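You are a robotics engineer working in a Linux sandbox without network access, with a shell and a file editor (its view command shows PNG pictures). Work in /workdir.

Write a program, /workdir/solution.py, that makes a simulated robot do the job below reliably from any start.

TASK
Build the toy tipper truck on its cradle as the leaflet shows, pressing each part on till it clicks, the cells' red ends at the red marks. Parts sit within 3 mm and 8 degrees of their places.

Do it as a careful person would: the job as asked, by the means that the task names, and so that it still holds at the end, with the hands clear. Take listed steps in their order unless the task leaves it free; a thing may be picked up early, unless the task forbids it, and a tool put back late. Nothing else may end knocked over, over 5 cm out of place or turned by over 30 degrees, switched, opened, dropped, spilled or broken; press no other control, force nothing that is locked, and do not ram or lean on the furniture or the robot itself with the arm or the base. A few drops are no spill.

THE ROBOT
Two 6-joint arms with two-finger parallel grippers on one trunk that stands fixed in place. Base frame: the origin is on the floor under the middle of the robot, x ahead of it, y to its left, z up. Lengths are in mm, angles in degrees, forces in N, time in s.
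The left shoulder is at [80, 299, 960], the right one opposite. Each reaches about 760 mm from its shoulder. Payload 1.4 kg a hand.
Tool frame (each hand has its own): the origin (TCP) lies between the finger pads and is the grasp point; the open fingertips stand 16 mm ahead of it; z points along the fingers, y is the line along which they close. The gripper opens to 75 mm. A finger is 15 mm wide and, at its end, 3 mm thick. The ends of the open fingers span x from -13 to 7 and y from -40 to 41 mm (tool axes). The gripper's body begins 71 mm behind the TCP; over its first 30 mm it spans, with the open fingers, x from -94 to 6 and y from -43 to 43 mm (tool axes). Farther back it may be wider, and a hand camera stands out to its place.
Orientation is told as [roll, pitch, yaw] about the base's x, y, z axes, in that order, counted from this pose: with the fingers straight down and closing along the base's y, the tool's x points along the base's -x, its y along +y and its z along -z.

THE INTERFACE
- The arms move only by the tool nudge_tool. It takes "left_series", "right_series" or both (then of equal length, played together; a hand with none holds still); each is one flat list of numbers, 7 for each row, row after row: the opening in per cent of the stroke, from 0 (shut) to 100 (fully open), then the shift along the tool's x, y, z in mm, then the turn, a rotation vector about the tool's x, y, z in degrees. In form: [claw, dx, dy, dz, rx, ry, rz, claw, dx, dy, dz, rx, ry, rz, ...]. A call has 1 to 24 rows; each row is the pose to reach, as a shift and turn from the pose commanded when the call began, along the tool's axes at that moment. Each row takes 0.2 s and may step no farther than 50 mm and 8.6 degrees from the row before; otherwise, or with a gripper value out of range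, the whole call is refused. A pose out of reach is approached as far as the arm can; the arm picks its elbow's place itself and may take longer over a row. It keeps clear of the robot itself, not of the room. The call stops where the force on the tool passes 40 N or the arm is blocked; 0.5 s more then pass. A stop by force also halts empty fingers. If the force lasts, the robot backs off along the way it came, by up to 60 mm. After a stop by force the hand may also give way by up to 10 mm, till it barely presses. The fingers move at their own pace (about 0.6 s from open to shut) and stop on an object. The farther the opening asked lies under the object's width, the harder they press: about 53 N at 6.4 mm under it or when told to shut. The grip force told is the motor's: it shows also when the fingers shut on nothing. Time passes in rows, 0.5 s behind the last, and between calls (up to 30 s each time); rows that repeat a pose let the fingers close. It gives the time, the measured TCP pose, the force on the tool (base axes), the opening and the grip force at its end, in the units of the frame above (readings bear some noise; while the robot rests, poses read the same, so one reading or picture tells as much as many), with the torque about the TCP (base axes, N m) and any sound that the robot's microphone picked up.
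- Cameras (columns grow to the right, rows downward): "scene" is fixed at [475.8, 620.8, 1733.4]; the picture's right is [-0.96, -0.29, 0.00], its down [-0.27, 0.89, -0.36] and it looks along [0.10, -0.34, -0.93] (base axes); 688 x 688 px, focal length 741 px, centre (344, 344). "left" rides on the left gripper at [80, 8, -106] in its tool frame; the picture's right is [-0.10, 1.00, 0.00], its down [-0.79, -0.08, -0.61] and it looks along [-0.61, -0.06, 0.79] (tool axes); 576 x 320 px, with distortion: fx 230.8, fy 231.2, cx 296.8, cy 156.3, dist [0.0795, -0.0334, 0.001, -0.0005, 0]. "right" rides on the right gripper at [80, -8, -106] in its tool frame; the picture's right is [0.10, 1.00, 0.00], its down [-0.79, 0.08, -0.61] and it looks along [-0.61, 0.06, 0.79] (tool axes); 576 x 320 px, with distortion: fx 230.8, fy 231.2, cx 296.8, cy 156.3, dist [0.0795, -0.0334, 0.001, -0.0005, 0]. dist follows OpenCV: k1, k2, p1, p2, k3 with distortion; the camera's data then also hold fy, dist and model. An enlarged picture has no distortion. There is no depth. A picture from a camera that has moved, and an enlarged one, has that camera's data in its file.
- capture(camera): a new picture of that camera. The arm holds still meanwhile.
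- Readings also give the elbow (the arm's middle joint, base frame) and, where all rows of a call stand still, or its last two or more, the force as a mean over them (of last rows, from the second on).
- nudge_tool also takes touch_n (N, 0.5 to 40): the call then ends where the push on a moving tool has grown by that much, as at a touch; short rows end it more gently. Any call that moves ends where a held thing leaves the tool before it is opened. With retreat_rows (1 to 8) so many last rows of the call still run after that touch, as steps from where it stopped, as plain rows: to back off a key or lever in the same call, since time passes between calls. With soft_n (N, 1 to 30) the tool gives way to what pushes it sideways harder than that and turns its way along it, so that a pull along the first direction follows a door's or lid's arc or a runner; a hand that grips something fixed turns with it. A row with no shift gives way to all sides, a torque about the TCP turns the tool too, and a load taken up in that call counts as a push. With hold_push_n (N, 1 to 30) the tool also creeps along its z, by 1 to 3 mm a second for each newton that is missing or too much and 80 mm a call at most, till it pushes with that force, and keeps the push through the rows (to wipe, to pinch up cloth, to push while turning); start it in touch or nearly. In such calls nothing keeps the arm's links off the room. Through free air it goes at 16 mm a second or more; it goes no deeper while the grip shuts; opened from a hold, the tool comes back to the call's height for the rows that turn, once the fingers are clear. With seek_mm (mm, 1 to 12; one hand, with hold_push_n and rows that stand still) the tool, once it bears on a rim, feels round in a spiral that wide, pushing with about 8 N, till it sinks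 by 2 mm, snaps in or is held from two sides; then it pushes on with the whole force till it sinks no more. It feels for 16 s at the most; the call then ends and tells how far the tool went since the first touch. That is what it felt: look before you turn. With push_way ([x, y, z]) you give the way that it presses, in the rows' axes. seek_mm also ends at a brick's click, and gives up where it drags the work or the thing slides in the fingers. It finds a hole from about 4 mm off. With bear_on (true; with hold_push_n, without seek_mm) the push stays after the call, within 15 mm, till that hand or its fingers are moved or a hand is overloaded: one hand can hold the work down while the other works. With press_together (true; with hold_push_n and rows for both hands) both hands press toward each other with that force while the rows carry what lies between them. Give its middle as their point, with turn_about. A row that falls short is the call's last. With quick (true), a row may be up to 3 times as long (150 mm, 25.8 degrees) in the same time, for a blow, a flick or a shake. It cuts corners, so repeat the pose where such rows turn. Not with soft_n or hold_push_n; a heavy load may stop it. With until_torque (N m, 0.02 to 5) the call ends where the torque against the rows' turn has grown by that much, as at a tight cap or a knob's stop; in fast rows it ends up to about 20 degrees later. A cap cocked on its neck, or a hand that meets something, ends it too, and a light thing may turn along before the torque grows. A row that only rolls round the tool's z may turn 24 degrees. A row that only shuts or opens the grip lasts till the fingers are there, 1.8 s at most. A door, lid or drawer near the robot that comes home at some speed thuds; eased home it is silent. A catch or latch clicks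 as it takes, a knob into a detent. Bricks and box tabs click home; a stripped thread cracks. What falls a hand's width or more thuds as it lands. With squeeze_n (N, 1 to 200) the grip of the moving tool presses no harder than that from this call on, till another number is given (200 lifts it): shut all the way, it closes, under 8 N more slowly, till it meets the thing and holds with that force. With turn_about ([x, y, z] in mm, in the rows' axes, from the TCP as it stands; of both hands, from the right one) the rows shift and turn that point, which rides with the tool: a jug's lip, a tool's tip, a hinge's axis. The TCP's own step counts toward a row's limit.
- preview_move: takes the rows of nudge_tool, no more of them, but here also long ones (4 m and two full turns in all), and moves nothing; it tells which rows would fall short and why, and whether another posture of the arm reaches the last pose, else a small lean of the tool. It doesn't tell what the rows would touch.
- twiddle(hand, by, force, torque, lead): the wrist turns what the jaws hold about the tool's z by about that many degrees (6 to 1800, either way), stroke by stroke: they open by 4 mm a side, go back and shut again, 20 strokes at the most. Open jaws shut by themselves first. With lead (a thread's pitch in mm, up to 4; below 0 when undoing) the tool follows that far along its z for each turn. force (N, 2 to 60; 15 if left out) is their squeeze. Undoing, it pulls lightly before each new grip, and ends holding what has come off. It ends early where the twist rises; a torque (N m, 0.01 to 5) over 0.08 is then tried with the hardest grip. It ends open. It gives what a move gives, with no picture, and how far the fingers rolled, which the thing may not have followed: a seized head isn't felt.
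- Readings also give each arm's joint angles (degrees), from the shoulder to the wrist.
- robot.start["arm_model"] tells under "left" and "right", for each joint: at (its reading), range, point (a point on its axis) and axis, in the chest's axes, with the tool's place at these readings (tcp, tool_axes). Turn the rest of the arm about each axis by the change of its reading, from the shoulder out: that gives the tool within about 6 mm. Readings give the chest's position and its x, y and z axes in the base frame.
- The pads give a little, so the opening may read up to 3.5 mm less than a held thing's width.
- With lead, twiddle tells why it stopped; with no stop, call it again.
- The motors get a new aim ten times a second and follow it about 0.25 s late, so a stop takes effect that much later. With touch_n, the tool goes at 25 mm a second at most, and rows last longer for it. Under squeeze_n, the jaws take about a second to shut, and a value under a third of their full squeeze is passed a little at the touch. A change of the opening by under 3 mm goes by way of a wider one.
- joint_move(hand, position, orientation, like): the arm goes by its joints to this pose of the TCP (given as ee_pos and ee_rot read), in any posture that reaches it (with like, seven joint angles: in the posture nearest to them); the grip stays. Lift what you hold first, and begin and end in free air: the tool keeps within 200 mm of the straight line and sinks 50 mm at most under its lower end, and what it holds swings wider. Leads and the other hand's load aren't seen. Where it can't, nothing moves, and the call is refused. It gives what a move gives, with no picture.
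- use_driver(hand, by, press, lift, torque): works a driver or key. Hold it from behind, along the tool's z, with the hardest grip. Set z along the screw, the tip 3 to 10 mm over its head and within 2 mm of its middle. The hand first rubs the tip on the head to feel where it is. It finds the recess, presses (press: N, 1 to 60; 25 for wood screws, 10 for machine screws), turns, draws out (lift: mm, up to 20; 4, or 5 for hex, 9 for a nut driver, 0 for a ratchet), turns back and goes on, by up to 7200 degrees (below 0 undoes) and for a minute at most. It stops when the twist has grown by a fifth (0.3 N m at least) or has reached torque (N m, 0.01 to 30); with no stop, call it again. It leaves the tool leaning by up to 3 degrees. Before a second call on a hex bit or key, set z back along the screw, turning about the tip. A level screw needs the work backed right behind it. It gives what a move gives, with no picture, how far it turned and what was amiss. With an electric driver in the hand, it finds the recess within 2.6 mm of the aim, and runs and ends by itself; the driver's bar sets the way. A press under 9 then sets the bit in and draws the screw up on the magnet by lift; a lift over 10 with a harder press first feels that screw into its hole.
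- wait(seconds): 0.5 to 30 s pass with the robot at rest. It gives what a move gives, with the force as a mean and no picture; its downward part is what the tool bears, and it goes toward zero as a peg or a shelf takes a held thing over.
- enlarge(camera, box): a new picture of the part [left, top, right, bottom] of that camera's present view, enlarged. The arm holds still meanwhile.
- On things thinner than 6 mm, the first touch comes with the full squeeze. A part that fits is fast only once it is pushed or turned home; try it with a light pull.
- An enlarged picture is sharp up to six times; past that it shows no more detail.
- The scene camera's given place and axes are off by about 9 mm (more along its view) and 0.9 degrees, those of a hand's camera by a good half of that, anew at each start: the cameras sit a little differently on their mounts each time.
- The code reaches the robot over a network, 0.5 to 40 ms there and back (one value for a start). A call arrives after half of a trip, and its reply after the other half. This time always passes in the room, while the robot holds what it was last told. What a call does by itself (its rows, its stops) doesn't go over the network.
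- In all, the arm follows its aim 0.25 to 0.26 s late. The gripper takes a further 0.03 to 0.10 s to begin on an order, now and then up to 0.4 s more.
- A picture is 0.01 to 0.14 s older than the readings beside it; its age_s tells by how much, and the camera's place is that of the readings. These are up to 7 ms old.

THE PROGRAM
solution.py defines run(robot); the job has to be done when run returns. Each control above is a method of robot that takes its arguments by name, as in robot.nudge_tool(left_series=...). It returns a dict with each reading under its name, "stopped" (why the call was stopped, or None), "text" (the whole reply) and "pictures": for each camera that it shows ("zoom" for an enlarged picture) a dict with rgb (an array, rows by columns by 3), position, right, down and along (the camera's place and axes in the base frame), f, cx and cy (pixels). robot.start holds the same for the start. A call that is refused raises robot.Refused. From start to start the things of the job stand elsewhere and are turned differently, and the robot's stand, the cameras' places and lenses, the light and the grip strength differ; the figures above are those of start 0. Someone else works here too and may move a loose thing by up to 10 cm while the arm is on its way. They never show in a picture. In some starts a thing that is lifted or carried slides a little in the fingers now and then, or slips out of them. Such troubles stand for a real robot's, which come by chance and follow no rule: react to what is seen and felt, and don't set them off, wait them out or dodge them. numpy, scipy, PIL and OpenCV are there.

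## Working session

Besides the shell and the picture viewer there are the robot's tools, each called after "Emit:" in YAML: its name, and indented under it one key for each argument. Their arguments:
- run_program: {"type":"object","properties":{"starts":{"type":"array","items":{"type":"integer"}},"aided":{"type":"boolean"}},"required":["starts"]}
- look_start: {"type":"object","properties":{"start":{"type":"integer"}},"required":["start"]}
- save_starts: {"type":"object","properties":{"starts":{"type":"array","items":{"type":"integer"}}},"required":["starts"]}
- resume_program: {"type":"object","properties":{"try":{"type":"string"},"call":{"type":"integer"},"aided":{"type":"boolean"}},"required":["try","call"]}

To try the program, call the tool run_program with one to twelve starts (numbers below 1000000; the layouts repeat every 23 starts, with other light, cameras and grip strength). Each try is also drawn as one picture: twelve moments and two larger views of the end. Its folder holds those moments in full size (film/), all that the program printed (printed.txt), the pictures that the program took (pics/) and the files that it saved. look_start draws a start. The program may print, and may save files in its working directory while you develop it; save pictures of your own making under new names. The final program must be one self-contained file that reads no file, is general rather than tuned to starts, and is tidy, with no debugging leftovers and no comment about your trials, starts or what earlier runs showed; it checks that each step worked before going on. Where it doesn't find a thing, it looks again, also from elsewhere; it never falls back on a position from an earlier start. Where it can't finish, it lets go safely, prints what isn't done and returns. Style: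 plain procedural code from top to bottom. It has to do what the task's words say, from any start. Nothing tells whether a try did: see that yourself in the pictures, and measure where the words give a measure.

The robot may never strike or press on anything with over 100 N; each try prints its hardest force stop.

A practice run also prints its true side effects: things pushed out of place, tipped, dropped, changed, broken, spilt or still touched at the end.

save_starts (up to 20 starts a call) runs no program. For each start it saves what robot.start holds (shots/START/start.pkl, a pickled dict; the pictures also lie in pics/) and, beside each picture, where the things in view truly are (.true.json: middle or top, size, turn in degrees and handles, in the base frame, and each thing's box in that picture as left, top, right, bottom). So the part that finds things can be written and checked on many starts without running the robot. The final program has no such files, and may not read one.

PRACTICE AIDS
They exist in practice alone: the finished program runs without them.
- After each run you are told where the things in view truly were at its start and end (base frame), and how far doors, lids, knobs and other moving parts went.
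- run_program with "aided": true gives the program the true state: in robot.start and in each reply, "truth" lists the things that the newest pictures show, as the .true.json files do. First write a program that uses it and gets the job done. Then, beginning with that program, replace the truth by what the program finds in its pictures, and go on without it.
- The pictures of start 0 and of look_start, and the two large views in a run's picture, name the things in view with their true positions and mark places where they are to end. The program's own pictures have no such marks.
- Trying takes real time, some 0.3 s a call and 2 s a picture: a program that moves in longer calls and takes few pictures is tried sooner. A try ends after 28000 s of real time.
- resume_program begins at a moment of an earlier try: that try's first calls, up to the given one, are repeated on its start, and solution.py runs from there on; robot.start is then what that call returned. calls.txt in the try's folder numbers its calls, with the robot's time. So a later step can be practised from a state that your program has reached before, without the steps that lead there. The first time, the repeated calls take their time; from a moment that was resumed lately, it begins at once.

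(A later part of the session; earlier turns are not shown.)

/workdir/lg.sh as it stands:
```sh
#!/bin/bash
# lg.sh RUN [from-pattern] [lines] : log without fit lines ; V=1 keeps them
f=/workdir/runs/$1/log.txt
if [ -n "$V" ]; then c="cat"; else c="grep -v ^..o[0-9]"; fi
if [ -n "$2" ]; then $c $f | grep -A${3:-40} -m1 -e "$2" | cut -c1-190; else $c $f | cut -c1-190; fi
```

```bash
cd /workdir; cat src/7_survey.py src/9_run.py
```

```text
# ---------------------------------------------------------------- finding the things on the table

TABLE_HEIGHTS = (750, 800, 700, 850, 650)
WORK_AREA = np.mgrid[-380:351:4, -260:81:4, 0:1].reshape(3, -1).T
WIDE_AREA = np.mgrid[-400:421:3, -290:141:3, 0:1].reshape(3, -1).T
PLAINEST_FIRST = ("cell", "bed", "cab", "cover", "beacon", "axle", "chassis", "wheel", "gearbox")
ASIDE_OF_TABLE = shift(150, 520, 1000) @ turn(z=60) @ turn(y=180)


def new_thing(name, pose=None):
    """A thing of the job. Without a pose it counts as lost till it is found."""
    return SimpleNamespace(name=name, pose=pose, home=pose, lost=pose is None, fitted=False, taken=False,
                           sought=False)


def balance_colours(job, view, camera):
    spots = np.array([spot for _, spot in KINDS["cradle"].spots])
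    shown = spots[in_sight(view, spots, [view.hand])]
    if len(shown):
        job.balance[camera] = CRADLE_COLOUR / np.median(view.rgb[cells_of(view, project(view, shown))], 0).clip(60)


def find_cradle(job):
    """Find the cradle with the scene camera and make its frame the one that places are told in."""
    view = make_view(job.robot.capture(camera="scene")["pictures"]["scene"])
    places = np.mgrid[150:900:5, -500:1000:5, 0:1].reshape(3, -1).T
    places = places[length(places[:, :2] - job.arm.points[0, :2]) < 780]
    found = (pose for height in TABLE_HEIGHTS
             for score, pose in detect_upright(view, "cradle", places + [0, 0, height], 1) if score > 1.12)
    pose, job.scene = next(found, None), view.pose
    if pose is None:
        raise Trouble("the cradle doesn't show")
    if apply(inv(pose), job.arm.points[0])[1] > 0:
        pose = pose @ turn(z=180)
    view = look(job, corners([new_thing("cradle", pose)], 40), "scene")
    sight = apply(inv(pose), view.pose[:3, 3])
    spread = np.diag([3.0, 3, 0, 0, 0, 2])
    spread[:3, 2] = 25 * sight / length(sight)
    job.base = inv(fit([(KINDS["cradle"].form, view)], pose, spread[:, [0, 1, 2, 5]]).pose)
    job.scene = view.pose = job.base @ view.pose
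    view.hand = (view.hand[0], tool_pose(job))
    balance_colours(job, view, "scene")
    job.things[0].pose, job.things[0].lost, job.things[0].fitted = np.eye(4), False, True


def best_way_round(view, name, pose, spread):
    """Fit a thing as it is thought to lie and turned round: the best score of edges and colours, and that pose."""
    middle = shift(*KINDS[name].middle)
    angles = dict(cover=(0, 90), cab=(0, 90, 180, 270), wheel=(0,)).get(name, range(0, KINDS[name].period, 180))
    fits = [fit([(KINDS[name].form, view)], pose @ middle @ turn(z=angle) @ inv(middle), spread) for angle in angles]
    score, pose = max(((f.share + colour_share(view, KINDS[name], f.pose), f.pose) for f in fits), key=lambda pair: pair[0])
    return score, right_way_round(view, pose) if name == "wheel" else pose


def bearing(job, place):
    """The direction from the shoulder to a place."""
    x, y, _ = place - apply(job.base, job.arm.points[0])
    return np.degrees(np.arctan2(y, x))


def facing_out(job, name, pose):
    """A pose, spun to suit the arm if it is that of a round thing whose axis stands upright."""
    if not on_end(name, pose):
        return pose
    x, y, _ = pose[:3, HANDLES[name][0][0]]
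    return pose @ spun(name, (bearing(job, pose[:3, 3]) + 90 - np.degrees(np.arctan2(y, x))) * pose[2, AXES[name]].round())


def note_pose(job, thing, pose):
    """Take a thing as found. Where it is found first is its home."""
    thing.pose, thing.lost = facing_out(job, thing.name, pose), False
    if thing.home is None:
        thing.home = thing.pose.copy()


def spot(job, view, camera, thing):
    """Look for a lost thing in a view of the table, and make sure of it in a closer one."""
    places = WORK_AREA + [0, 0, KINDS[thing.name].rest]
    for other in (other for other in others(job) if other.name != "holder"):
        local, size = apply(inv(other.pose), places), KINDS[other.name]
        places = places[((local < size.low - 6) | (local > size.high + 6))[:, :2].any(1)]
    best, found = 1.0, None
    for _, pose in detect_upright(block(job, view, []), thing.name, places, 3):
        close = look(job, corners([new_thing(thing.name, pose)], 20), camera)
        score, pose = best_way_round(close, thing.name, pose, (2, 2, 0, 0, 0, 3 * (KINDS[thing.name].period > 1)))
        best, found = (score, pose) if score > best else (best, found)
        if best > 1.2:
            break
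    if found is not None:
        note_pose(job, thing, found)


def spot_lost(job, camera="scene"):
    view = look(job, WORK_AREA, camera)
    for thing in sorted((t for t in job.things if t.lost), key=lambda t: PLAINEST_FIRST.index(t.name)):
        spot(job, view, camera, thing)


def step_aside(job):
    travel(job, solve(job.arm, ASIDE_OF_TABLE, job.joints)[0])


def survey(job):
    """Find the lost things: with the scene camera, and failing that with the hand's, from several places."""
    step_aside(job)
    spot_lost(job)
    for anchor, azimuth, tilt in (((30, -190, 130), 110, 5), ((-110, -130, 130), 150, 25), ((200, -130, 130), 90, 0)):
        if any(thing.lost for thing in job.things):
            hover(job, hand_pose(anchor, azimuth, tilt))
            spot_lost(job, "left")


def note_table(job, thing):
    """Keep a picture of the table with a thing blotted out, to tell later where that thing has got to."""
    step_aside(job)
    view = look(job, WIDE_AREA, "scene")
    job.before = view.rgb.astype(np.float32)
    if not thing.lost:
        cv2.fillConvexPoly(job.before, cv2.convexHull(project(view, corners([thing])).astype(np.int32)), (-99,) * 3)


def changes(job, view):
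    """Masks of the largest patches in which a view differs from the picture that was kept."""
    gain = np.median((view.rgb + 1.0) / (job.before.clip(0) + 1))
    difference = abs(cv2.GaussianBlur(view.rgb - gain * job.before, (0, 0), 1)).max(2)
    mask = cv2.morphologyEx(np.uint8(difference > 9 + 3 * np.median(difference)), cv2.MORPH_OPEN, np.ones((3, 3)))
    count, labels = cv2.connectedComponents(cv2.dilate(mask, np.ones((13, 13))))
    patches = [mask * (labels == label) for label in range(1, count)]
    return sorted((patch for patch in patches if patch.sum() > 30), key=lambda patch: -int(patch.sum()))[:4]


def look_at_change(job, view, patch):
    """A close view of a patch of change, with no edges but those in it."""
    pixels = np.argwhere(patch)[:, ::-1]
    rays = np.c_[(np.vstack([pixels.min(0) - 10, pixels.max(0) + 10]) - view.centre) / view.f, np.ones(2)]
    close = look(job, apply(view.pose, 1000 * rays), "scene")
    scale = close.f / view.f
    mask = cv2.warpAffine(patch, np.c_[scale * np.eye(2), close.centre - scale * (view.centre - 0.5)], close.size)
    close.maps["change"] = mask > 0
    inside = cv2.dilate(mask, np.ones((int(6 * scale),) * 2))[cells_of(close, close.places)] > 0
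    set_edges(close, close.places[inside], close.angles[inside], close.strengths[inside])
    return close


def relief(job):
    """A function that tells how high the known things reach at places on the table."""
    def cells(points):
        return tuple(np.moveaxis(points[..., :2] / 2 + 350, -1, 0).astype(int).clip(0, 699))

    tops = np.zeros((700, 700))
    for other in others(job):
        points = apply(other.pose, skin(KINDS[other.name].form.solids, 1.5))
        np.maximum.at(tops, cells(points), points[:, 2])
    return lambda points: tops[cells(points)]


def come_to_rest(ground, body, places):
    """Places for the middle of a body of points, each brought to the height at which it rests on the ground."""
    return np.c_[places[:, :2], (ground(places[:, None] + 0.85 * body) - body[:, 2]).max(1)]


def fallen_poses(view, name, ground):
    """Turns that a fallen thing may have, each with the places near a change where it would rest on the ground."""
    floor = WIDE_AREA + ground(WIDE_AREA)[:, None] * [0, 0, 1]
    area = WIDE_AREA[np.any([shows(view, "change", floor + [0, 0, height]) for height in (7, 16, 28, 44)], 0)]
    leaning = dict(cell=[(0, y) for y in range(-24, 25, 12)], wheel=[(x, 0) for x in range(0, 91, 15)])
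    points = np.random.default_rng(0).permutation(KINDS[name].skin)[:200]
    for lie in leaning.get(name, [UPRIGHT] + LIES.get(name, [])):
        for angle in range(0, 1 if on_end(name, turn(*lie)) else 360, 12):
            turned = turn(z=angle) @ turn(*lie) @ shift(*-KINDS[name].middle)
            yield turned, come_to_rest(ground, apply(turned, points), area)


def likely_poses(thing, seats, ground):
    """Where a lost thing is apt to be: in a seat, or straight under the place where it was last."""
    poses = [shift(*-2 * seat.way) @ seat_pose(seat) for seat in seats]
    if thing.pose is not None:
        middle = middle_of(thing)
        place = come_to_rest(ground, apply(thing.pose, KINDS[thing.name].skin) - middle, middle[None])[0]
        poses.append(shift(*place - middle) @ thing.pose)
    return poses


def fit_fallen(job, view, name, pose, ground, spread):
    """The score and the pose of a fit that lets a thing lean. What nearly lies flat on the table is made to,
    and what leans on nothing or lies in the leaflet scores less."""
    sort = KINDS[name]
    axes = np.diag(np.array(freedom(name, 0, 7), float))
    axes[:3, :3] = pose[:3, :3].T * spread
    result = fit([(sort.form, view)], pose, axes[:, axes.any(0)], pose @ shift(*sort.middle))
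    score = result.share * result.count / (result.count + 50) + 0.6 * colour_share(view, fallen(name), result.pose)
    thing = new_thing(name, result.pose)
    flat, middle = lying(name, lie_of(thing)), middle_of(thing)
    flat = turn(z=heading(thing.pose @ inv(flat))) @ flat
    floor = ground(middle + 0.7 * apply(flat, sort.skin)).max()
    height = floor + apply(flat, sort.middle)[2]
    score -= 0.3 * (clearance(thing.pose[None], sort.skin, [], 0, [LEAFLET])[0] < -24)
    if floor < 8 and length(gap(thing.pose, flat)[3:]) < 9 and abs(height - middle[2]) < 10:
        sight = view.pose[:3, 3] - middle
        x, y, _ = middle + sight * (height - middle[2]) / sight[2]
        return score + 0.06, shift(x, y, floor) @ flat
    return score - 0.25 * (clearance(thing.pose[None], sort.skin, others(job), 6, [LEAFLET])[0] > 5), thing.pose


def spot_fallen(job, view, thing, ground, poses):
    """Scored poses, from the best down, for a thing that lies about at one of these in a view of a change."""
    poses = [pose for pose in poses if shows(view, "change", apply(pose, KINDS[thing.name].skin)).mean() > 0.1]
    return sorted((fit_fallen(job, view, thing.name, pose, ground, (3, 3, 1.5)) for pose in poses),
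                  key=lambda result: -result[0])


def look_over(job, points):
    """Go to where the hand's camera sees the most of these points, and give its view from there."""
    middle = points.mean(0)
    ways = np.array(list(product((55, 85, 115), (-40, 0, 40), (-30, 0, 30), (-15, 5, 25, 45))))
    tools = np.array([shift(*middle) @ turn(z=bearing(job, middle) + aside) @ hand_pose((ahead, 0, height), 0, tilt)
                      for height, aside, ahead, tilt in ways])
    marks = rate(job, None, tools, np.full(len(tools), STROKE), 0).clip(max=4) - length(ways - [55, 0, 0, 15]) / 300
    view = make_view(job.robot.start["pictures"]["left"])
    for k in np.flatnonzero(marks > 0):
        view.pose, view.hand = tools[k] @ job.eye, (hand_shape(STROKE), tools[k])
        marks[k] += 3 * len(in_sight(view, points, block(job, view, []).blockers)) / len(points)
    jaws(job, STROKE)
    travel(job, joints_for(job, tools[marks.argmax()]))
    locate_hand(job, look(job, corners(truck(job))))
    view = look(job, np.vstack([points + way for way in 20 * np.vstack([np.eye(3), -np.eye(3)])]))
    view.maps["change"] = np.ones(view.rgb.shape[:2], bool)
    return view


def make_sure(job, close, thing, ground, guesses):
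    """The best score and pose for a thing by both cameras, once the scene camera has made its guesses."""
    view = look_over(job, np.vstack([apply(pose, KINDS[thing.name].skin[::5]) for _, pose in guesses[:8]]))
    more = detect(view, fallen(thing.name), fallen_poses(close, thing.name, ground), 8, 0.3)
    results = []
    for score, pose in guesses[:8] + spot_fallen(job, close, thing, ground, more)[:6]:
        second, seen = fit_fallen(job, view, thing.name, pose, ground, (4, 4, 4))
        results.append((score + second, seen, view) if second > 0.6 else (score + 0.6, pose, close))
    score, pose, view = max(results, key=lambda result: result[0])
    return score, right_way_round(view, pose) if thing.name == "wheel" else pose


def seek(job, thing, seats):
    """Find a thing that fell or was moved: among what has changed on the table, or else anywhere."""
    step_aside(job)
    view, ground, finds = look(job, WIDE_AREA, "scene"), relief(job), []
    for patch in changes(job, view):
        close = look_at_change(job, view, patch)
        if len(close.places) > 30:
            poses = detect(close, fallen(thing.name), fallen_poses(close, thing.name, ground), 10, 0.3)
            guesses = spot_fallen(job, close, thing, ground, poses + likely_poses(thing, seats, ground))
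            finds += [(close, guesses)] * bool(guesses and guesses[0][0] > 0.55)
    best, found = 1.3, None
    for close, guesses in sorted(finds, key=lambda find: -find[1][0][0]):
        if best < 1.75:
            score, pose = make_sure(job, close, thing, ground, guesses)
            best, found = (score, pose) if score > best else (best, found)
    if found is None:
        return survey(job)
    note_pose(job, thing, found)
    thing.sought = True


def find_hand(job):
    """Learn how the hand truly stands by looking at the cradle from several sides."""
    job.errors, job.doubt, seen = np.zeros(18), first_doubt(job), 0
    for anchor, azimuth, tilt in (((40, -80, 150), 115, 15), ((40, -30, 100), 75, 40),
                                  ((0, -10, 110), 110, 25), ((-15, -5, 110), 180, 35)):
        hover(job, hand_pose(anchor, azimuth, tilt))
        view = look(job, corners(truck(job), 10 if seen else 60))
        if locate_hand(job, view):
            if not seen and len(truck(job)) == 1:
                balance_colours(job, view, "left")
            seen += 1
    if seen < 2:
        raise Trouble("the hand's camera doesn't see the cradle")
# ---------------------------------------------------------------- the job


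def make_job(robot):
    """All that is known of the arm, the cameras and the things, as it stands at the start."""
    job = SimpleNamespace(robot=robot, arm=make_arm(robot.start, "left"), base=np.eye(4), errors=np.zeros(18),
                          doubt=np.zeros((18, 18)), opening=STROKE, held=None, clicked=False,
                          balance=dict(scene=1, left=1), things=[new_thing(name) for name in ["cradle"] + PARTS])
    take_readings(job, robot.start)
    job.command = job.joints
    job.eye = inv(tool_pose(job)) @ make_view(robot.start["pictures"]["left"]).pose
    return job


def clear_the_view(job):
    job.robot.joint_move(hand="right", position=[260, -250, 1020], orientation=[0, 0, 0],
                         like=job.robot.start["right_joint angles"])
    jump(job, solve(job.arm, ASIDE_OF_TABLE, job.joints)[0])


def find_eye(job):
    for tilt in (40, 30, 50):
        hover(job, hand_pose((20, -10, 150), 90, tilt))
        if calibrate_eye(job):
            return


def get_ready(job):
    """Take the hands out of the scene camera's way, find the things, and learn the hand's errors."""
    for step in (clear_the_view, find_cradle, spot_lost, find_eye, find_hand):
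        persist(job, step)
    if any(thing.lost for thing in job.things):
        persist(job, survey)
    job.things += [new_thing("holder", shift(*thing.pose[:2, 3])) for thing in others(job) if KINDS[thing.name].rest]


def build_truck(job):
    for name in PARTS:
        loose = [thing for thing in job.things if thing.name == name and not thing.fitted]
        if loose:
            mount(job, min(loose, key=lambda thing: np.inf if thing.lost else thing.pose[:2, 3] @ [1, 0.7]))


def leave(job):
    """Put down what the hand still holds, and take the hand away."""
    if job.held:
        seats = seats_for(job, job.held)
        recover(job, seats)
        if job.held:
            set_down(job, seats, lie_of(job.held))
    if truck(job):
        persist(job, step_aside)


def run(robot):
    job = make_job(robot)
    for steps in ((get_ready, build_truck), (leave,)):
        try:
            for step in steps:
                step(job)
        except (Trouble, robot.Refused) as trouble:
            print(trouble)
    left = [thing.name for thing in job.things if thing.name in PARTS and not thing.fitted]
    print("Not fitted: " + ", ".join(left) if left else "The truck is built.")
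```

```bash
cd /workdir; cat src/8_job.py
```

```text
# ---------------------------------------------------------------- handling the parts

TRIES = 48
BAD_MARK = -2.5
FORCES = (3, 6, 10, 14, 19)
ASIDE = np.array([(0, 0), (1.2, 0), (-1.2, 0), (0, 1.2), (0, -1.2), (2.5, 0), (-2.5, 0)])


def seat(on, place, depth, angle=0, spin=0, way=DOWN, tight=0, most=19, entry=((np.eye(4), (0, 0, 0)),)):
    """depth: how far the part goes in along its way; tight: how much of that it goes only when pressed;
    most: the greatest force; entry: the offsets from the seat that the part passes, and the forces there."""
    return SimpleNamespace(on=on, place=place, depth=depth, turned=turn(y=spin, z=angle), way=np.array(way, float),
                           tight=tight, most=most, entry=entry)


def seats_for(job, thing):
    """The free seats for a part, as the leaflet shows them. A wheel keeps to the side that it stood ready for,
    and the seats of a side are filled in such an order that no wheel hides the hardest one."""
    name, on = thing.name, {part.name: part for part in truck(job)}
    chassis = on.get("chassis")
    low_end_first = [(shift(-3, 0, 4) @ turn(y=8), (0, 0, -1)), (shift(1, 0, 3) @ turn(y=8), (2, 0, -2)),
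                     (shift(1, 0, 3) @ turn(y=8), (5, 0, -2)), (np.eye(4), (4, 0, -3))]
    a_little_low = [(shift(z=-1.5), (0, 0, 0))]  # the hand rises as it sets off toward the shoulder
    seats = dict(
        chassis=[seat(on["cradle"], (0, 0, 40), 7, most=6)],
        axle=[seat(chassis, (60, 0, 3), 10, angle, entry=[(shift(0.7), (0, 0, 0))]) for angle in (0, 180)],
        gearbox=[seat(chassis, (-62, 0, 3), 10)],
        cell=[seat(chassis, (10.5, y, 16), 7, angle, entry=low_end_first) for y, angle in ((-10.6, 0), (10.6, 180))],
        cover=[seat(chassis, (10.5, 0, 7), 10, angle, entry=[(shift(0.7), (0, 0, 0))]) for angle in (0, 180)],
        wheel=[seat(chassis, (x, -37, 10), 10, way=(0, 1, 0), tight=8, most=14) for x in (60, -62)]
        + [seat(chassis, (x, 37, 10), 10, 180, spin, (0, -1, 0), tight=8, most=10, entry=a_little_low)
           for x in (-62, 60) for spin in (0, -2, -4, -10)],
        cab=[seat(chassis, (66, 0, 18), 7)],
        bed=[seat(chassis, (-30, 0, 28), 7)],
        beacon=[seat(on.get("cab"), (-5, 0, 50), 6, 125)])[name]
    seats = [s for s in seats if all(length((seat_pose(s) - t.pose)[:3, 3]) > 5 for t in truck(job) if t.name == name)]
    if name != "wheel":
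        return seats
    seats = [s for s in seats if s.place == next(other.place for other in seats if other.way @ s.way > 0)]
    ready = thing.home if thing.taken else thing.pose
    return [s for s in seats if ready is not None and s.way @ ready[:3, 1] > 0] or seats


def seat_under(thing, seats):
    """The seat that a part lies in, but for the last push."""
    for seat in seats:
        off = gap(seat_pose(seat), thing.pose)
        if thing.name in AXES:
            axis = AXES[thing.name]
            off[3:] = np.degrees(seat_pose(seat)[:3, axis] - thing.pose[:3, axis])
        along, angle = (2, 2.5) if thing.name == "chassis" else (max(seat.tight, 4.5), 9)
        if length(np.cross(off[:3], seat.way)) < 2.5 and abs(off[:3] @ seat.way) < along and length(off[3:]) < angle:
            return seat
    return None


def find(job, thing):
    """The pose at which the hand's camera sees a loose thing. In the robot's plans the thing keeps its height,
    which is known better than the hand's. For what the truck hides, the scene camera's word is taken."""
    view = look(job, corners([thing], 14))
    lean = min(0.8 + 0.5 * np.degrees(length(turn(*lie_of(thing))[2, :3] - thing.pose[2, :3])), 4)
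    yaw = 4 * (not on_end(thing.name, thing.pose))
    result = locate(job, view, thing, (6, 6, 2.5, lean, lean, yaw), shift(*middle_of(thing)))
    if result.share * min(result.count / 50, 1) < (0.25 if thing.name in ("chassis", "gearbox") else 0.33):
        if thing.sought and locate_hand(job, look(job, corners(truck(job)))):
            return thing.pose
        thing.lost = True
        raise Trouble(f"the {thing.name} isn't where it was")
    seen = right_way_round(view, result.pose) if thing.name == "wheel" else result.pose
    thing.pose = shift(z=middle_of(thing)[2] - apply(seen, KINDS[thing.name].middle)[2]) @ seen
    return seen


def opening_for(job, thing, tool, width, spare):
    """An opening that is wider than a thing by so much, or by less where the fingers have no room."""
    while spare > 6 and clearance(tool[None], hand_skin(job, width + spare), others(job, thing))[0] < 1.5:
        spare -= 2
    return min(width + spare, STROKE)


def grasp(job, thing, grip, width, squeeze):
    """Close the fingers on a thing. Gives False where it lies so far off that the grip has to be chosen anew."""
    planned = thing.pose @ grip
    height = corners([thing])[:, 2].max() - apply(planned, [6.5, 0, 16])[2]
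    jaws(job, opening_for(job, thing, planned, width, 16))
    travel(job, raised(job, joints_for(job, planned), height + 22))
    goal = find(job, thing) @ grip
    if abs(gap(goal, planned)).max() > 12:
        return False
    follow(job, line(job, shift(z=height + 14) @ goal, goal, job.joints, 6)[:1])
    allowed = 1.6 if thing.name == "beacon" else 2.6
    for _ in range(4):
        settle(job, goal, DOWN, 0.6 * allowed, 0.6 * allowed)
        planned, goal = goal, find(job, thing) @ grip
        if abs(gap(goal, planned)).max() > 12:
            raise Trouble(f"the {thing.name} was moved")
        if length(gap(goal, tool_pose(job))[:3]) < allowed:
            break
    jaws(job, 0, squeeze_n=squeeze)
    thing.sought = False
    if not width - 4 < job.width < width + 3 or job.width < 0.6:
        raise Trouble(f"the fingers didn't close on the {thing.name}")
    if not thing.taken and length((thing.pose - thing.home)[:3, 3]) < 12:
        thing.home = thing.pose.copy()
    off = from_six(to_six(inv(tool_pose(job)) @ goal) * [1, 0, 1, 0, 1, 0])
    job.in_hand = off @ inv(grip if thing.name in AXES else squared(grip))
    job.held, job.held_width, thing.taken = thing, job.width, True
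    return True


def look_at_held(job):
    job.held.pose = tool_pose(job) @ job.in_hand
    locate_held(job, look(job, corners([job.held], 8)))


def rise(job):
    follow(job, [raised(job, job.joints, height) for height in (10, 20, 30, 40)])


def let_go(job, spare):
    """Ease off, open the fingers by up to so much, and lift the hand away."""
    opening = opening_for(job, job.held, tool_pose(job), job.width, spare)
    send(job, [job.joints])
    job.held = None
    jaws(job, opening)
    rise(job)


def press(job, goal, lead, force):
    joints = joints_for(job, goal, job.joints)
    send(job, [joints + lead + push_lead(job, joints, np.array(force, float))], touching=True)


def go_in(job, start, goal, lead):
    send(job, line(job, start, goal, job.joints, 4) + lead, touching=True)


def set_down(job, seats, lie):
    """Put the held thing down in a lie, at a free place from which it can be taken on."""
    thing = job.held
    place = staging(job, thing, seats, lie, *present_grip(job))[1][0]
    approach(job, place @ inv(job.in_hand), -27 * DOWN)
    with suppress(Trouble):
        look_at_held(job)
    goal = place @ inv(job.in_hand)
    lead = settle(job, shift(z=9) @ goal, DOWN, 1.2, 3.5)
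    go_in(job, shift(z=9) @ goal, goal, lead)
    press(job, goal, lead, 2 * DOWN)
    thing.pose = place.copy()
    let_go(job, 14)


def draw_near(job):
    """Slide the held thing over the table toward the arm."""
    toward = (apply(job.base, job.arm.points[0]) - job.held.pose[:3, 3]) * [1, 1, 0]
    step = shift(*50 * toward / length(toward))
    job.held.pose = step @ job.held.pose
    glide(job, shift(z=1.5) @ step @ tool_pose(job))
    let_go(job, 14)


def lift(job):
    """Lift the held thing. One that lies on the table is first drawn out from under what overhangs it."""
    points = np.vstack([hand_skin(job, job.width), apply(job.in_hand, KINDS[job.held.name].skin)])
    way = np.array([shift(z=height) for height in range(1, 48, 3)]) @ tool_pose(job)

    def room(step):
        return clearance(step @ way, points, others(job, job.held), 3, [LEAFLET]).min() - 0.03 * length(step[:3, 3])

    if corners([job.held])[:, 2].min() < 3 and room(shift()) < 2:
        steps = [shift(*far * turn(z=angle)[:3, 0]) for far in (5, 10, 16, 24) for angle in range(0, 360, 45)]
        glide(job, max([shift()] + steps, key=room) @ way[1])
    follow(job, [raised(job, job.joints, 25)])


def take(job, thing, seats):
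    """Pick a loose thing up. Gives the lie to set it down in, where it can't go to a seat in this grip."""
    grip, width, lie = choose_grip(job, thing, seats)
    by_the_tips = lie and out_of_reach(job, thing)
    rod = thing.name == "wheel" and seat_under(thing, seats)
    if grasp(job, thing, grip, width, 6 if by_the_tips else 15 if lie and thing.name == "beacon" else 50):
        if by_the_tips:
            return draw_near(job)
        if rod:
            withdraw(job, rod)
        lift(job)
        with suppress(Trouble):
            look_at_held(job)
    return lie


def present_grip(job):
    return inv(job.in_hand)[None], np.array([job.held_width])


def offer(job, seat, aside):
    """Bring the held part to just before its seat, by eye. Gives that tool pose and the lead that met it."""
    def before(distance):
        return shift(*aside - seat.way * (seat.depth + distance)) @ seat_pose(seat, seat.entry[0][0]) @ inv(job.in_hand)

    if length(gap(before(5), tool_pose(job))[:3]) > 16:
        approach(job, before(5), -7 * seat.way - 9 * DOWN)
        locate_truck(job, look(job, corners(truck(job))))
    lead = None
    for allowed in (0, 1.1, 1.4, 1.8, 99):
        near = corners([job.held], 8)
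        view = look(job, np.vstack([near, apply(seat_pose(seat) @ inv(job.held.pose), near)]))
        locate_held(job, view)
        locate_truck(job, view)
        if rate_seats(job, job.held, [seat], *present_grip(job))[0, 0] < BAD_MARK:
            raise Trouble(f"the {job.held.name} lies badly in the fingers")
        miss = gap(before(5), tool_pose(job))
        if length(np.cross(miss[:3], seat.way)) < allowed and length(miss[3:]) < 2 * allowed:
            break
        lead = settle(job, before(5), seat.way, 0.8, 3.5)
    return before(5), lead


def insert(job, seat, misses):
    """Put the held part in its seat. After misses it aims a little aside, mostly along the line of sight,
    where the eye judges worst. Gives the tool pose at which the part is home, and the lead of the commands."""
    sight = (seat_pose(seat) @ inv(job.in_hand) @ job.eye - seat_pose(seat))[:3, 3]
    across = np.cross(sight, seat.way) / length(np.cross(sight, seat.way))
    aside = ASIDE[misses] @ np.array([np.cross(seat.way, across), across])
    start, lead = offer(job, seat, aside)
    goals = [shift(*aside) @ seat_pose(seat, offset) @ inv(job.in_hand) for offset, _ in seat.entry]
    go_in(job, start, shift(*-seat.tight * seat.way) @ goals[0], lead)
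    for goal, (_, force) in zip(goals, seat.entry):
        if any(force):
            press(job, goal, lead, force)
    return goals[-1], lead


def press_home(job, seat, goal, lead):
    """Press the held part on, harder and harder, till it clicks or proves to bear on something else.
    A wheel is pressed only as long as the hand keeps in line with the rod, lest it lift or drag the truck."""
    lower = 0
    for force in FORCES:
        miss = gap(goal, tool_pose(job))[:3]
        left, astray = miss @ seat.way, length(np.cross(miss, seat.way))
        amiss = left > 2.5 or astray > 3.5 if seat.tight else left > seat.depth + 1
        if job.clicked or force > seat.most or (force > 6 and amiss):
            break
        lower += 0.7 * min(miss[2], 0) * bool(seat.tight)
        press(job, shift(*[0, 0, lower] - seat.way * max(left - 1.5, 0)) @ goal, lead, force * (seat.way + 0.1 * DOWN))


def how_far_out(job, seat):
    """How far the held part, as the picture shows it, stands off its seat."""
    view, hand = look(job, corners([job.held], 25)), shift(*tool_pose(job)[:3, 3])
    locate_held(job, view)
    seen = fit([(joined(truck(job)), block(job, view, truck(job)))], np.eye(4), (4, 4, 4, 1.2, 1.2, 1.2), hand)
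    return length((job.held.pose - seen.pose @ seat_pose(seat))[:3, 3])


def withdraw(job, seat):
    """Draw the held part straight back till it is clear of a seat."""
    out = (seat_pose(seat) - tool_pose(job) @ job.in_hand)[:3, 3] @ seat.way
    glide(job, shift(*-seat.way * (seat.depth + 8 - out)) @ tool_pose(job))


def put_in(job, seat, misses):
    """Try once to seat the held part. It stays in the hand if it has missed."""
    thing = job.held
    press_home(job, seat, *insert(job, seat, misses))
    if not job.clicked and how_far_out(job, seat) > (6 if seat.tight else 3):
        return withdraw(job, seat)
    thing.pose = seat_pose(seat)
    let_go(job, 10)
    if not job.clicked:
        review(job, thing)


def poke(job, thing, seat):
    """Press on the top of a part that lies in its seat, with the shut fingertips."""
    place = apply(thing.pose, dict(cab=(-15, 0, 50), bed=(0, 0, 9.4)).get(thing.name, (0, 0, KINDS[thing.name].high[2])))
    tools = np.array([hand_pose(place, azimuth, tilt) for azimuth in range(90, 181, 30) for tilt in range(20, 60, 10)])
    marks = rate(job, None, shift(z=4) @ tools, np.zeros(len(tools)), 0, DOWN, seat.most)
    goal = tools[(marks - 3 * length(tools[:, :2, 2])).argmax()]
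    jaws(job, 0)
    approach(job, goal, -24 * DOWN)
    lead = settle(job, shift(z=7) @ goal, DOWN, 1.5, 3.5)
    go_in(job, shift(z=7) @ goal, goal, lead)
    for force in FORCES:
        if not job.clicked:
            press(job, goal, lead, force * DOWN)
    let_go(job, 0)


def squeeze_on(job, wheel, seat):
    """Press a wheel that sits on its rod home between the fingers, against the block that carries the rod.
    One finger goes down outside the wheel, the other between that block and the wall on the other side."""
    carrier = min((part for part in truck(job) if part.name in ("axle", "gearbox")),
                  key=lambda part: length((part.pose - wheel.pose)[:3, 3]))
    inner, outer = 17.3, (carrier.pose - wheel.pose)[:3, 3] @ seat.way + 13
    opening = min(inner + outer, STROKE)
    poses, _, demerits = grips(carrier.name)
    tools = shift(*seat.way * (inner - opening / 2)) @ carrier.pose @ poses
    goal = tools[(merit(rate(job, None, tools, np.full(len(tools), opening), 0)) - demerits).argmax()]
    jaws(job, opening)
    approach(job, goal, -40 * DOWN)
    for height in (22, 0):
        locate_truck(job, look(job, corners(truck(job))))
        settle(job, shift(z=height) @ goal, DOWN, 1.2, 2)
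    jaws(job, 0, squeeze_n=25)
    jaws(job, opening)
    rise(job)


def review(job, thing):
    """See how a part lies that was let go on the truck."""
    jaws(job, STROKE)
    locate_truck(job, look(job, corners(truck(job) + [thing])))
    result = locate(job, look(job, corners([thing], 15)), thing, freedom(thing.name, 3, 3))
    thing.pose, thing.lost = result.pose, result.share < 0.25


def recover(job, seats):
    """After trouble: free the hand and lift it, and trust less in what is known of it."""
    job.doubt[:6, :6] += 0.2 ** 2 * np.eye(6)
    if job.clicked or not job.held:
        job.held, job.opening = None, min(job.width + 10, STROKE)
        send(job, [job.joints])
    for seat in seats:
        if job.held and length((seat_pose(seat) - tool_pose(job) @ job.in_hand)[:3, 3]) < seat.depth + 2:
            with suppress(Trouble):
                withdraw(job, seat)
    rise(job)
    jump(job, job.joints)


def persist(job, step, *arguments):
    """Do a step that needs only a free hand, anew after trouble."""
    for _ in range(3):
        try:
            return step(job, *arguments)
        except (Trouble, job.robot.Refused) as trouble:
            print(trouble)
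            with suppress(Trouble):
                recover(job, [])
    return step(job, *arguments)


def mount(job, thing):
    """Fit one part to the truck: step by step as it lies, with as many tries as it takes, within reason."""
    job.clicked, lie, misses, troubles, troubled, pokes = False, None, 0, 0, False, 0
    persist(job, note_table, thing)
    for _ in range(TRIES):
        seats = seats_for(job, thing)
        try:
            if troubled or (job.clicked and job.held):
                troubled = False
                recover(job, seats)
            elif job.clicked:
                seat = min(seats, key=lambda seat: length((seat_pose(seat) - thing.pose)[:3, 3]))
                thing.pose, thing.lost, thing.fitted = seat_pose(seat), False, True
            elif thing.lost:
                seek(job, thing, seats)
                if thing.lost:
                    break
            elif job.held:
                marks = rate_seats(job, thing, seats, *present_grip(job))[:, 0]
                if lie or marks.max() < BAD_MARK or misses >= len(ASIDE) or troubles > 2:
                    set_down(job, seats, lie or UPRIGHT)
                else:
                    put_in(job, seats[marks.argmax()], misses)
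                    misses += 1
            elif seat_under(thing, seats) and thing.name == "chassis":
                thing.fitted = True
            elif seat_under(thing, seats) and pokes < 2:
                pokes += 1
                (squeeze_on if thing.name == "wheel" else poke)(job, thing, seat_under(thing, seats))
                if not job.clicked:
                    review(job, thing)
            else:
                misses, troubles, pokes = 0, 0, 0
                lie = take(job, thing, seats)
        except (Trouble, job.robot.Refused) as trouble:
            print(f"{thing.name}: {trouble}")
            troubles, troubled = troubles + 1, True
        if thing.fitted:
            return
    raise Trouble(f"the {thing.name} can't be {'found' if thing.lost else 'fitted'}")
```

```bash
cd /workdir; ls runs | tail -8; ./lg.sh 041_start15 "CK cab1" 110; cat dev/x3.py | head -120
```

```text
039_start6
039_start7
040_start11
040_start34
041_start12
041_start13
041_start14
041_start15
== CK cab1 call 543 clock 821.7 real 1396
 choose_grip[547] bed at [-244.1   25.1   20.9] h 4 up [0. 0. 1.]: N [59.5 -6.  33. ] az 114 tilt 62 lie (0, 0) 
  [568] heard: thud
 grasp[568] True width 1.8 in hand [  5.3  -2.9  -8.2 -20.6   0.1 -10.9] q [ -4.8  66.5  64.8  -8.6  65.9 -15.5] 49s
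  [569] heard: thud, thud
 lift[570] drawn out 
 go_in[581] off [ 0.9 -0.2  0.8] 
 press[582] F [ 0.  0. -2.] off [0.4 0.7 0.4 0.3 0.3 0.1] read [-0.4 -0.4  5.1] 
 set_down[585] (0, 0) tool N [ 119.3 -159.3   78.7] az 90 tilt 62 38s
 choose_grip[585] bed at [  62.4 -164.5   20.9] h 0 up [0. 0. 1.]: N [ 0.  0. 14.] az 180 tilt 54 lie None 
 grasp[596] True width 57.3 in hand [-1.3  0.  -1.3 -0.  -0.1  0. ] q [ 24.   32.8 127.3  -4.7 138.6  55.2] 24s
 offer[614] 16 calls aside [0. 0. 0.] miss [-1.2 -0.6  2.  -0.   0.2  0.3] q [ 22.   56.1  61.4  36.2 138.4  53.1] 54s
 go_in[615] off [ 1.2 -0.6  1.6] 
 press[616] F [ 0.   0.  -3.3] off [ 1.2 -0.4  1.1 -0.3 -0.1 -0.1] read [ 1.3 -0.1  3.9] 
 press[617] F [ 0.   0.  -6.6] off [ 0.6 -0.8 -0.3 -0.3 -0.1  0.1] read [ 1.3 -3.5  7.4] 
 press[618] F [  0.   0. -11.] off [ 1.2 -1.2 -1.3 -0.3 -0.   0.1] read [ 1.5 -1.2 13. ] 
 press[619] F [  0.    0.  -15.4] off [ 1.8 -1.5 -2.7 -0.6 -0.1  0. ] read [ 1.7 -1.7 16. ] 
 press[620] F [  0.    0.  -20.9] off [ 3.3 -3.4 -5.1 -1.1 -0.5 -0.1] read [ 0.5 -1.6 21.9] 
 press_home[620] clicked False read [ 0.5 -1.6 21.9] 9s
 how_far_out[621] 1.5 
 review[627] lost False off [ 5.8 -1.5 -1.8  0.2  1.2 -1. ] 
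 choose_grip[627] bed at [-24.8  -2.2  87.1] h -1 up [-0. -0.  1.]: N [ 0.  0. 14.] az 180 tilt 54 lie None 
bed: the bed isn't where it was
 changes [11433, 5785, 166]
 spot_fallen[644] ['0.52 [-191.  102.   29.] [ 0. -1.  0.]', '0.42 [-162.   92.   29.] [ 0. -1.  0.]']
 spot_fallen[645] ['1.29 [-22.  -2.  90.] [-0.  0.  1.]', '1.29 [-23.  -3.  91.] [-0.  0.  1.]']
 look_over N [-25.7 -34.8 144.8] az 83 tilt 45
 spot_fallen[652] ['1.29 [-22.  -2.  90.] [-0.  0.  1.]', '0.85 [-43.   2.  83.] [-0.2  0.  -1. ]']
 make_sure[652] 2.43 [-22.  -1.  88.] up [ 0. -0.  1.] 22s
  SEEK[652] bed lost False at [-21.9  -1.   88.4] up [ 0. -0.  1.] h 0 60s TRUE []
== CK seek652 call 652 clock 992.9 real 1677
 choose_grip[652] bed at [-21.9  -1.   88.4] h 0 up [ 0. -0.  1.]: N [ 0.  0. 14.] az 180 tilt 54 lie None 
 grasp[663] True width 57.3 in hand [-1.4  0.  -0.9 -0.  -0.2 -0. ] q [ 22.   55.5  64.7  32.6 137.9  52. ] 23s
 offer[686] 21 calls aside [0. 0. 0.] miss [ 2.8  0.7 -2.4 -0.1 -0.2  0. ] q [ 20.2  56.7  55.4  44.7 130.9  53.4] 69s
 go_in[687] off [-2.7  0.6  8.2] 
 press[688] F [ 0.   0.  -3.3] off [-1.6  0.6  0.5  0.1  0.9  0.3] read [-0.1 -1.8  3.4] 
 press[689] F [ 0.   0.  -6.6] off [-1.1  0.6  0.8 -0.   0.8  0.3] read [-0.6 -1.8  6.2] 
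 press[690] F [  0.   0. -11.] off [ 0.4  0.1 -3.  -0.6  0.7  0.1] read [ 1.3 -2.8 11.8] 
 press[691] F [  0.    0.  -15.4] off [ 0.6 -0.9  0.4 -0.7  0.6  0.2] read [ 1.4 -2.8 16.1] 
 press[692] F [  0.    0.  -20.9] off [ 1.1 -2.8 -1.5 -1.1  0.3  0.2] read [ 1.1 -2.4 22.7] 
 press_home[692] clicked False read [ 1.1 -2.4 22.7] 9s
 how_far_out[693] 1.7 
 review[699] lost False off [ 9.4 -0.4 -1.2  0.1  0.5  0.1] 
 choose_grip[699] bed at [-21.4  -1.5  87.7] h 1 up [-0. -0.  1.]: N [ 0.  0. 14.] az 180 tilt 54 lie None 
bed: the bed isn't where it was
 changes [11425, 5744, 191]
 spot_fallen[715] ['0.40 [-182.  104.   29.] [ 0.2  1.  -0.1]', '0.40 [-197.   82.   29.] [ 0. -1.  0.]']
 spot_fallen[716] ['1.29 [-20.  -2.  90.] [-0.  0.  1.]', '1.29 [-20.  -2.  90.] [-0.  0.  1.]']
 look_over N [-28.5 -36.  151. ] az 83 tilt 45
 spot_fallen[723] ['1.29 [-20.  -2.  90.] [-0.  0.  1.]', '0.79 [-46.  -2.  86.] [-0.1  0.  -1. ]']
 make_sure[723] 2.43 [-20.  -2.  88.] up [ 0. -0.  1.] 22s
  SEEK[723] bed lost False at [-20.5  -1.7  88.4] up [ 0. -0.  1.] h 1 66s TRUE []
== CK seek723 call 723 clock 1116.2 real 1875
 choose_grip[723] bed at [-20.5  -1.7  88.4] h 1 up [ 0. -0.  1.]: N [ 0.  0. 14.] az 180 tilt 54 lie None 
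 grasp[735] True width 57.0 in hand [ 0.3  0.   1.  -0.  -0.1  0. ] q [ 22.2  55.5  63.9  34.1 138.2  52.7] 26s
 offer[751] 14 calls aside [0. 0. 0.] miss [ 0.2 -0.   2.4  0.4  0.3  0.3] q [ 20.9  56.3  59.8  36.9 136.8  50.9] 42s
 go_in[752] off [-0.2  0.6  1.4] 
 press[753] F [ 0.   0.  -3.3] off [-0.9  0.3  0.4 -0.1  0.1  0. ] read [0.6 1.2 4.7] 
  [754] heard: snap
 press[754] F [ 0.   0.  -6.6] off [ 0.2 -0.2 -1.2 -0.2 -0.1 -0. ] read [-0.4  0.2  8.7] 
 press_home[754] clicked True read [-0.4  0.2  8.7] 
== CK bed1 call 757 clock 1175.6 real 1956
 choose_grip[761] beacon at [-274.6  -51.8    7.9] h 142 up [0. 0. 1.]: N [-3.  0.  6.] az -0 tilt 56 lie (0, 0) 
beacon: the beacon isn't where it was
 changes [502]
 spot_fallen[774] ['0.48 [-267.  -50.    8.] [-1.  0.  0.]', '0.46 [-271.  -54.    8.] [0. 0. 1.]']
  SEEK[787] beacon lost True at [-274.6  -51.8    7.9] up [0. 0. 1.] h 142 31s TRUE []
== CK seek787 call 787 clock 1222.5 real 2008
== CK beacon0 call 787 clock 1222.5 real 2008
FAILED beacon Trouble("the beacon can't be found")
stop
Not fitted: beacon
def traced(name,after):
    f=globals()[name]
    def g(job,*a,**k):
        n=DEV.calls;t=time.time();r=f(job,*a,**k);s=after(job,r,DEV.calls-n,*a)
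        if s: print(f' {name}[{DEV.calls}]',s,f'{time.time()-t:.0f}s' if time.time()-t>8 else '')
        return r
    globals()[name]=g
def gdesc(G):
    z=G[:3,2];y=G[:3,1];az=np.degrees(np.arctan2(-y[0],y[1]));return f'N {apply(G,[6.5,0,16])} az {az:.0f} tilt {np.degrees(np.arctan2(z[0]*np.cos(np.radians(az))+z[1]*np.sin(np.radians(az)),-z[2])):.0f}'
traced('choose_grip',lambda job,r,n,t,s:f'{t.name} at {middle_of(t)} h {heading(t.pose):.0f} up {t.pose[2,:3]}: '+(gdesc(r[0]) if lie_of(t)==UPRIGHT else 'W '+gdesc(t.pose@r[0]))+f' lie {r[2]}')
traced('grasp',lambda job,r,n,t,G,w,s:f'{r} width {job.width} '+(f'in hand {to_six(job.in_hand@G)} q {job.joints}' if r else ''))
traced('lift',lambda job,r,n:n>1 and 'drawn out')
traced('draw_near',lambda job,r,n:'done')
traced('set_down',lambda job,r,n,s,l:f'{l} tool {gdesc(tool_pose(job))}')
traced('offer',lambda job,r,n,s,a:f'{n} calls aside {a} miss {gap(r[0],tool_pose(job))} q {job.joints}')
traced('press',lambda job,r,n,g,l,f:DEV.verbose and f'F {np.array(f)} off {-gap(g,tool_pose(job))} read {job.force}')
traced("press_home",lambda job,r,n,s,g,l:f'clicked {job.clicked} read {job.force}')
traced('how_far_out',lambda job,r,n,s:f'{r:.1f}')
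traced('poke',lambda job,r,n,s,t:f'clicked {job.clicked}')
traced('squeeze_on',lambda job,r,n,s,t:f'{n} calls clicked {job.clicked} {gdesc(tool_pose(job))} q {job.joints}')
traced('review',lambda job,r,n,t:f'lost {t.lost} off {min((gap(t.pose,seat_pose(s)) for s in seats_for(job,t)),key=length)}')
traced('go_in',lambda job,r,n,s,g,l:f'off {-gap(g,tool_pose(job))[:3]}')
def true_rel(job,name):
    DEV.calls+=1;T=[(true_pose(t),t['tilt']) for t in job.robot.r.capture(camera='scene').get('truth',[]) if t['name'].split()[-1] in KINDS]
    c=[(p,k) for (n,p),k in T if n=='chassis']
    if c: print('  TRUE chassis',to_six(c[0][0])[[0,1,2,5]],c[0][1],[(n,str(to_six(inv(c[0][0])@p)[[0,1,2,5]]),k) for (n,p),k in T if n==name and p[2,3]>35])
_mount=mount
def mount(job,t):
    try: _mount(job,t)
    finally:
        if job.robot.start.get('truth'): true_rel(job,t.name)
        checkpoint(job,t.name+str(sum(o.fitted and o.name==t.name for o in job.things)))
def part(job,n,k=0): return [t for t in job.things if t.name==n][k]
_bw=best_way_round
def best_way_round(view,name,pose,spread):
    r=_bw(view,name,pose,spread);print(f' spot {name} {r[0]:.2f} {r[1][:2,3]} h {heading(r[1]):.0f}');return r
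_run=run
_ready=get_ready
def get_ready(job): _ready(job);checkpoint(job,'ready')
def resume(robot,path):
    job=restore(robot,path);take_readings(job,robot.start)
    try: build_truck(job)
    except Trouble as e: print(e)
    leave(job)

def whats_true(job,name):
    if not job.robot.start.get('truth'): return []
    DEV.calls+=1;T=[t for t in job.robot.r.capture(camera='scene').get('truth',[])+(DEV.truth or []) if t['name'].endswith(name)]
    return sorted({(tuple(apply(inv(WB0),t['centre']).round().tolist()),round(wrap(t['yaw']+135)),t['tilt']) for t in T})
_seek=seek
def seek(job,t,seats):
    t0=time.time();_seek(job,t,seats)
    print(f'  SEEK[{DEV.calls}] {t.name} lost {t.lost} at {middle_of(t)} up {t.pose[2,:3]} h {heading(t.pose):.0f} {time.time()-t0:.0f}s TRUE',[w for w in whats_true(job,t.name) if all(length(middle_of(o)-w[0])>9 for o in others(job,t) if o.name==t.name)])
    checkpoint(job,f'seek{DEV.calls}')
_ch=changes
def changes(job,view):
    R=_ch(job,view);im=view.rgb.copy()
    for p in R:
        cv2.drawContours(im,cv2.findContours(p.astype(np.uint8),cv2.RETR_LIST,cv2.CHAIN_APPROX_NONE)[0],-1,(255,0,255),1)
    cv2.imwrite(f'ch{DEV.calls:04d}.jpg',im[...,::-1]);print(' changes',[int(p.sum()) for p in R]);return R
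_sf=spot_fallen
def spot_fallen(job,view,thing,ground,poses):
    t=time.time();DEV.quiet=True;R=_sf(job,view,thing,ground,poses);DEV.quiet=False
    if R:
        print(f' spot_fallen[{DEV.calls}]',[f'{s:.2f} {apply(p,KINDS[thing.name].middle).round()} {p[2,:3]}' for s,p in R[:2]])
        overlay(view,[(KINDS[thing.name].form,R[0][1])],f'sf{DEV.calls:04d} {R[0][0]:.2f}')
    return R
_lo=look_over
def look_over(job,thing):
    DEV.over=_lo(job,thing);print(' look_over',gdesc(tool_pose(job)));return DEV.over
_ms=make_sure
def make_sure(job,close,thing,ground,guesses):
    t=time.time();_ff=fit_fallen
    def ff(job,view,name,pose,ground,spread):
        DEV.quiet=True;r=_ff(job,view,name,pose,ground,spread)
        if spread[2]==4: print(f'  o0 second {r[0]:.2f} {apply(r[1],KINDS[name].middle).round()} {r[1][2,:3]} h {heading(r[1]):.0f}')
        return r
    globals()['fit_fallen']=ff
    try: s,p=_ms(job,close,thing,ground,guesses)
    finally: globals()['fit_fallen']=_ff;DEV.quiet=False
    r=job.robot;job.robot=None;b=job.before;job.before=None
    pickle.dump((job,close,DEV.over,thing,guesses,DEV.truth),open(f'ms{DEV.calls:04d}.pk','wb'));job.robot=r;job.before=b
    print(f' make_sure[{DEV.calls}] {s:.2f} {apply(p,KINDS[thing.name].middle).round()} up {p[2,:3]} {time.time()-t:.0f}s')
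    overlay(DEV.over,[(KINDS[thing.name].form,p)],f'ms{DEV.calls:04d} {s:.2f}')
    return s,p
```

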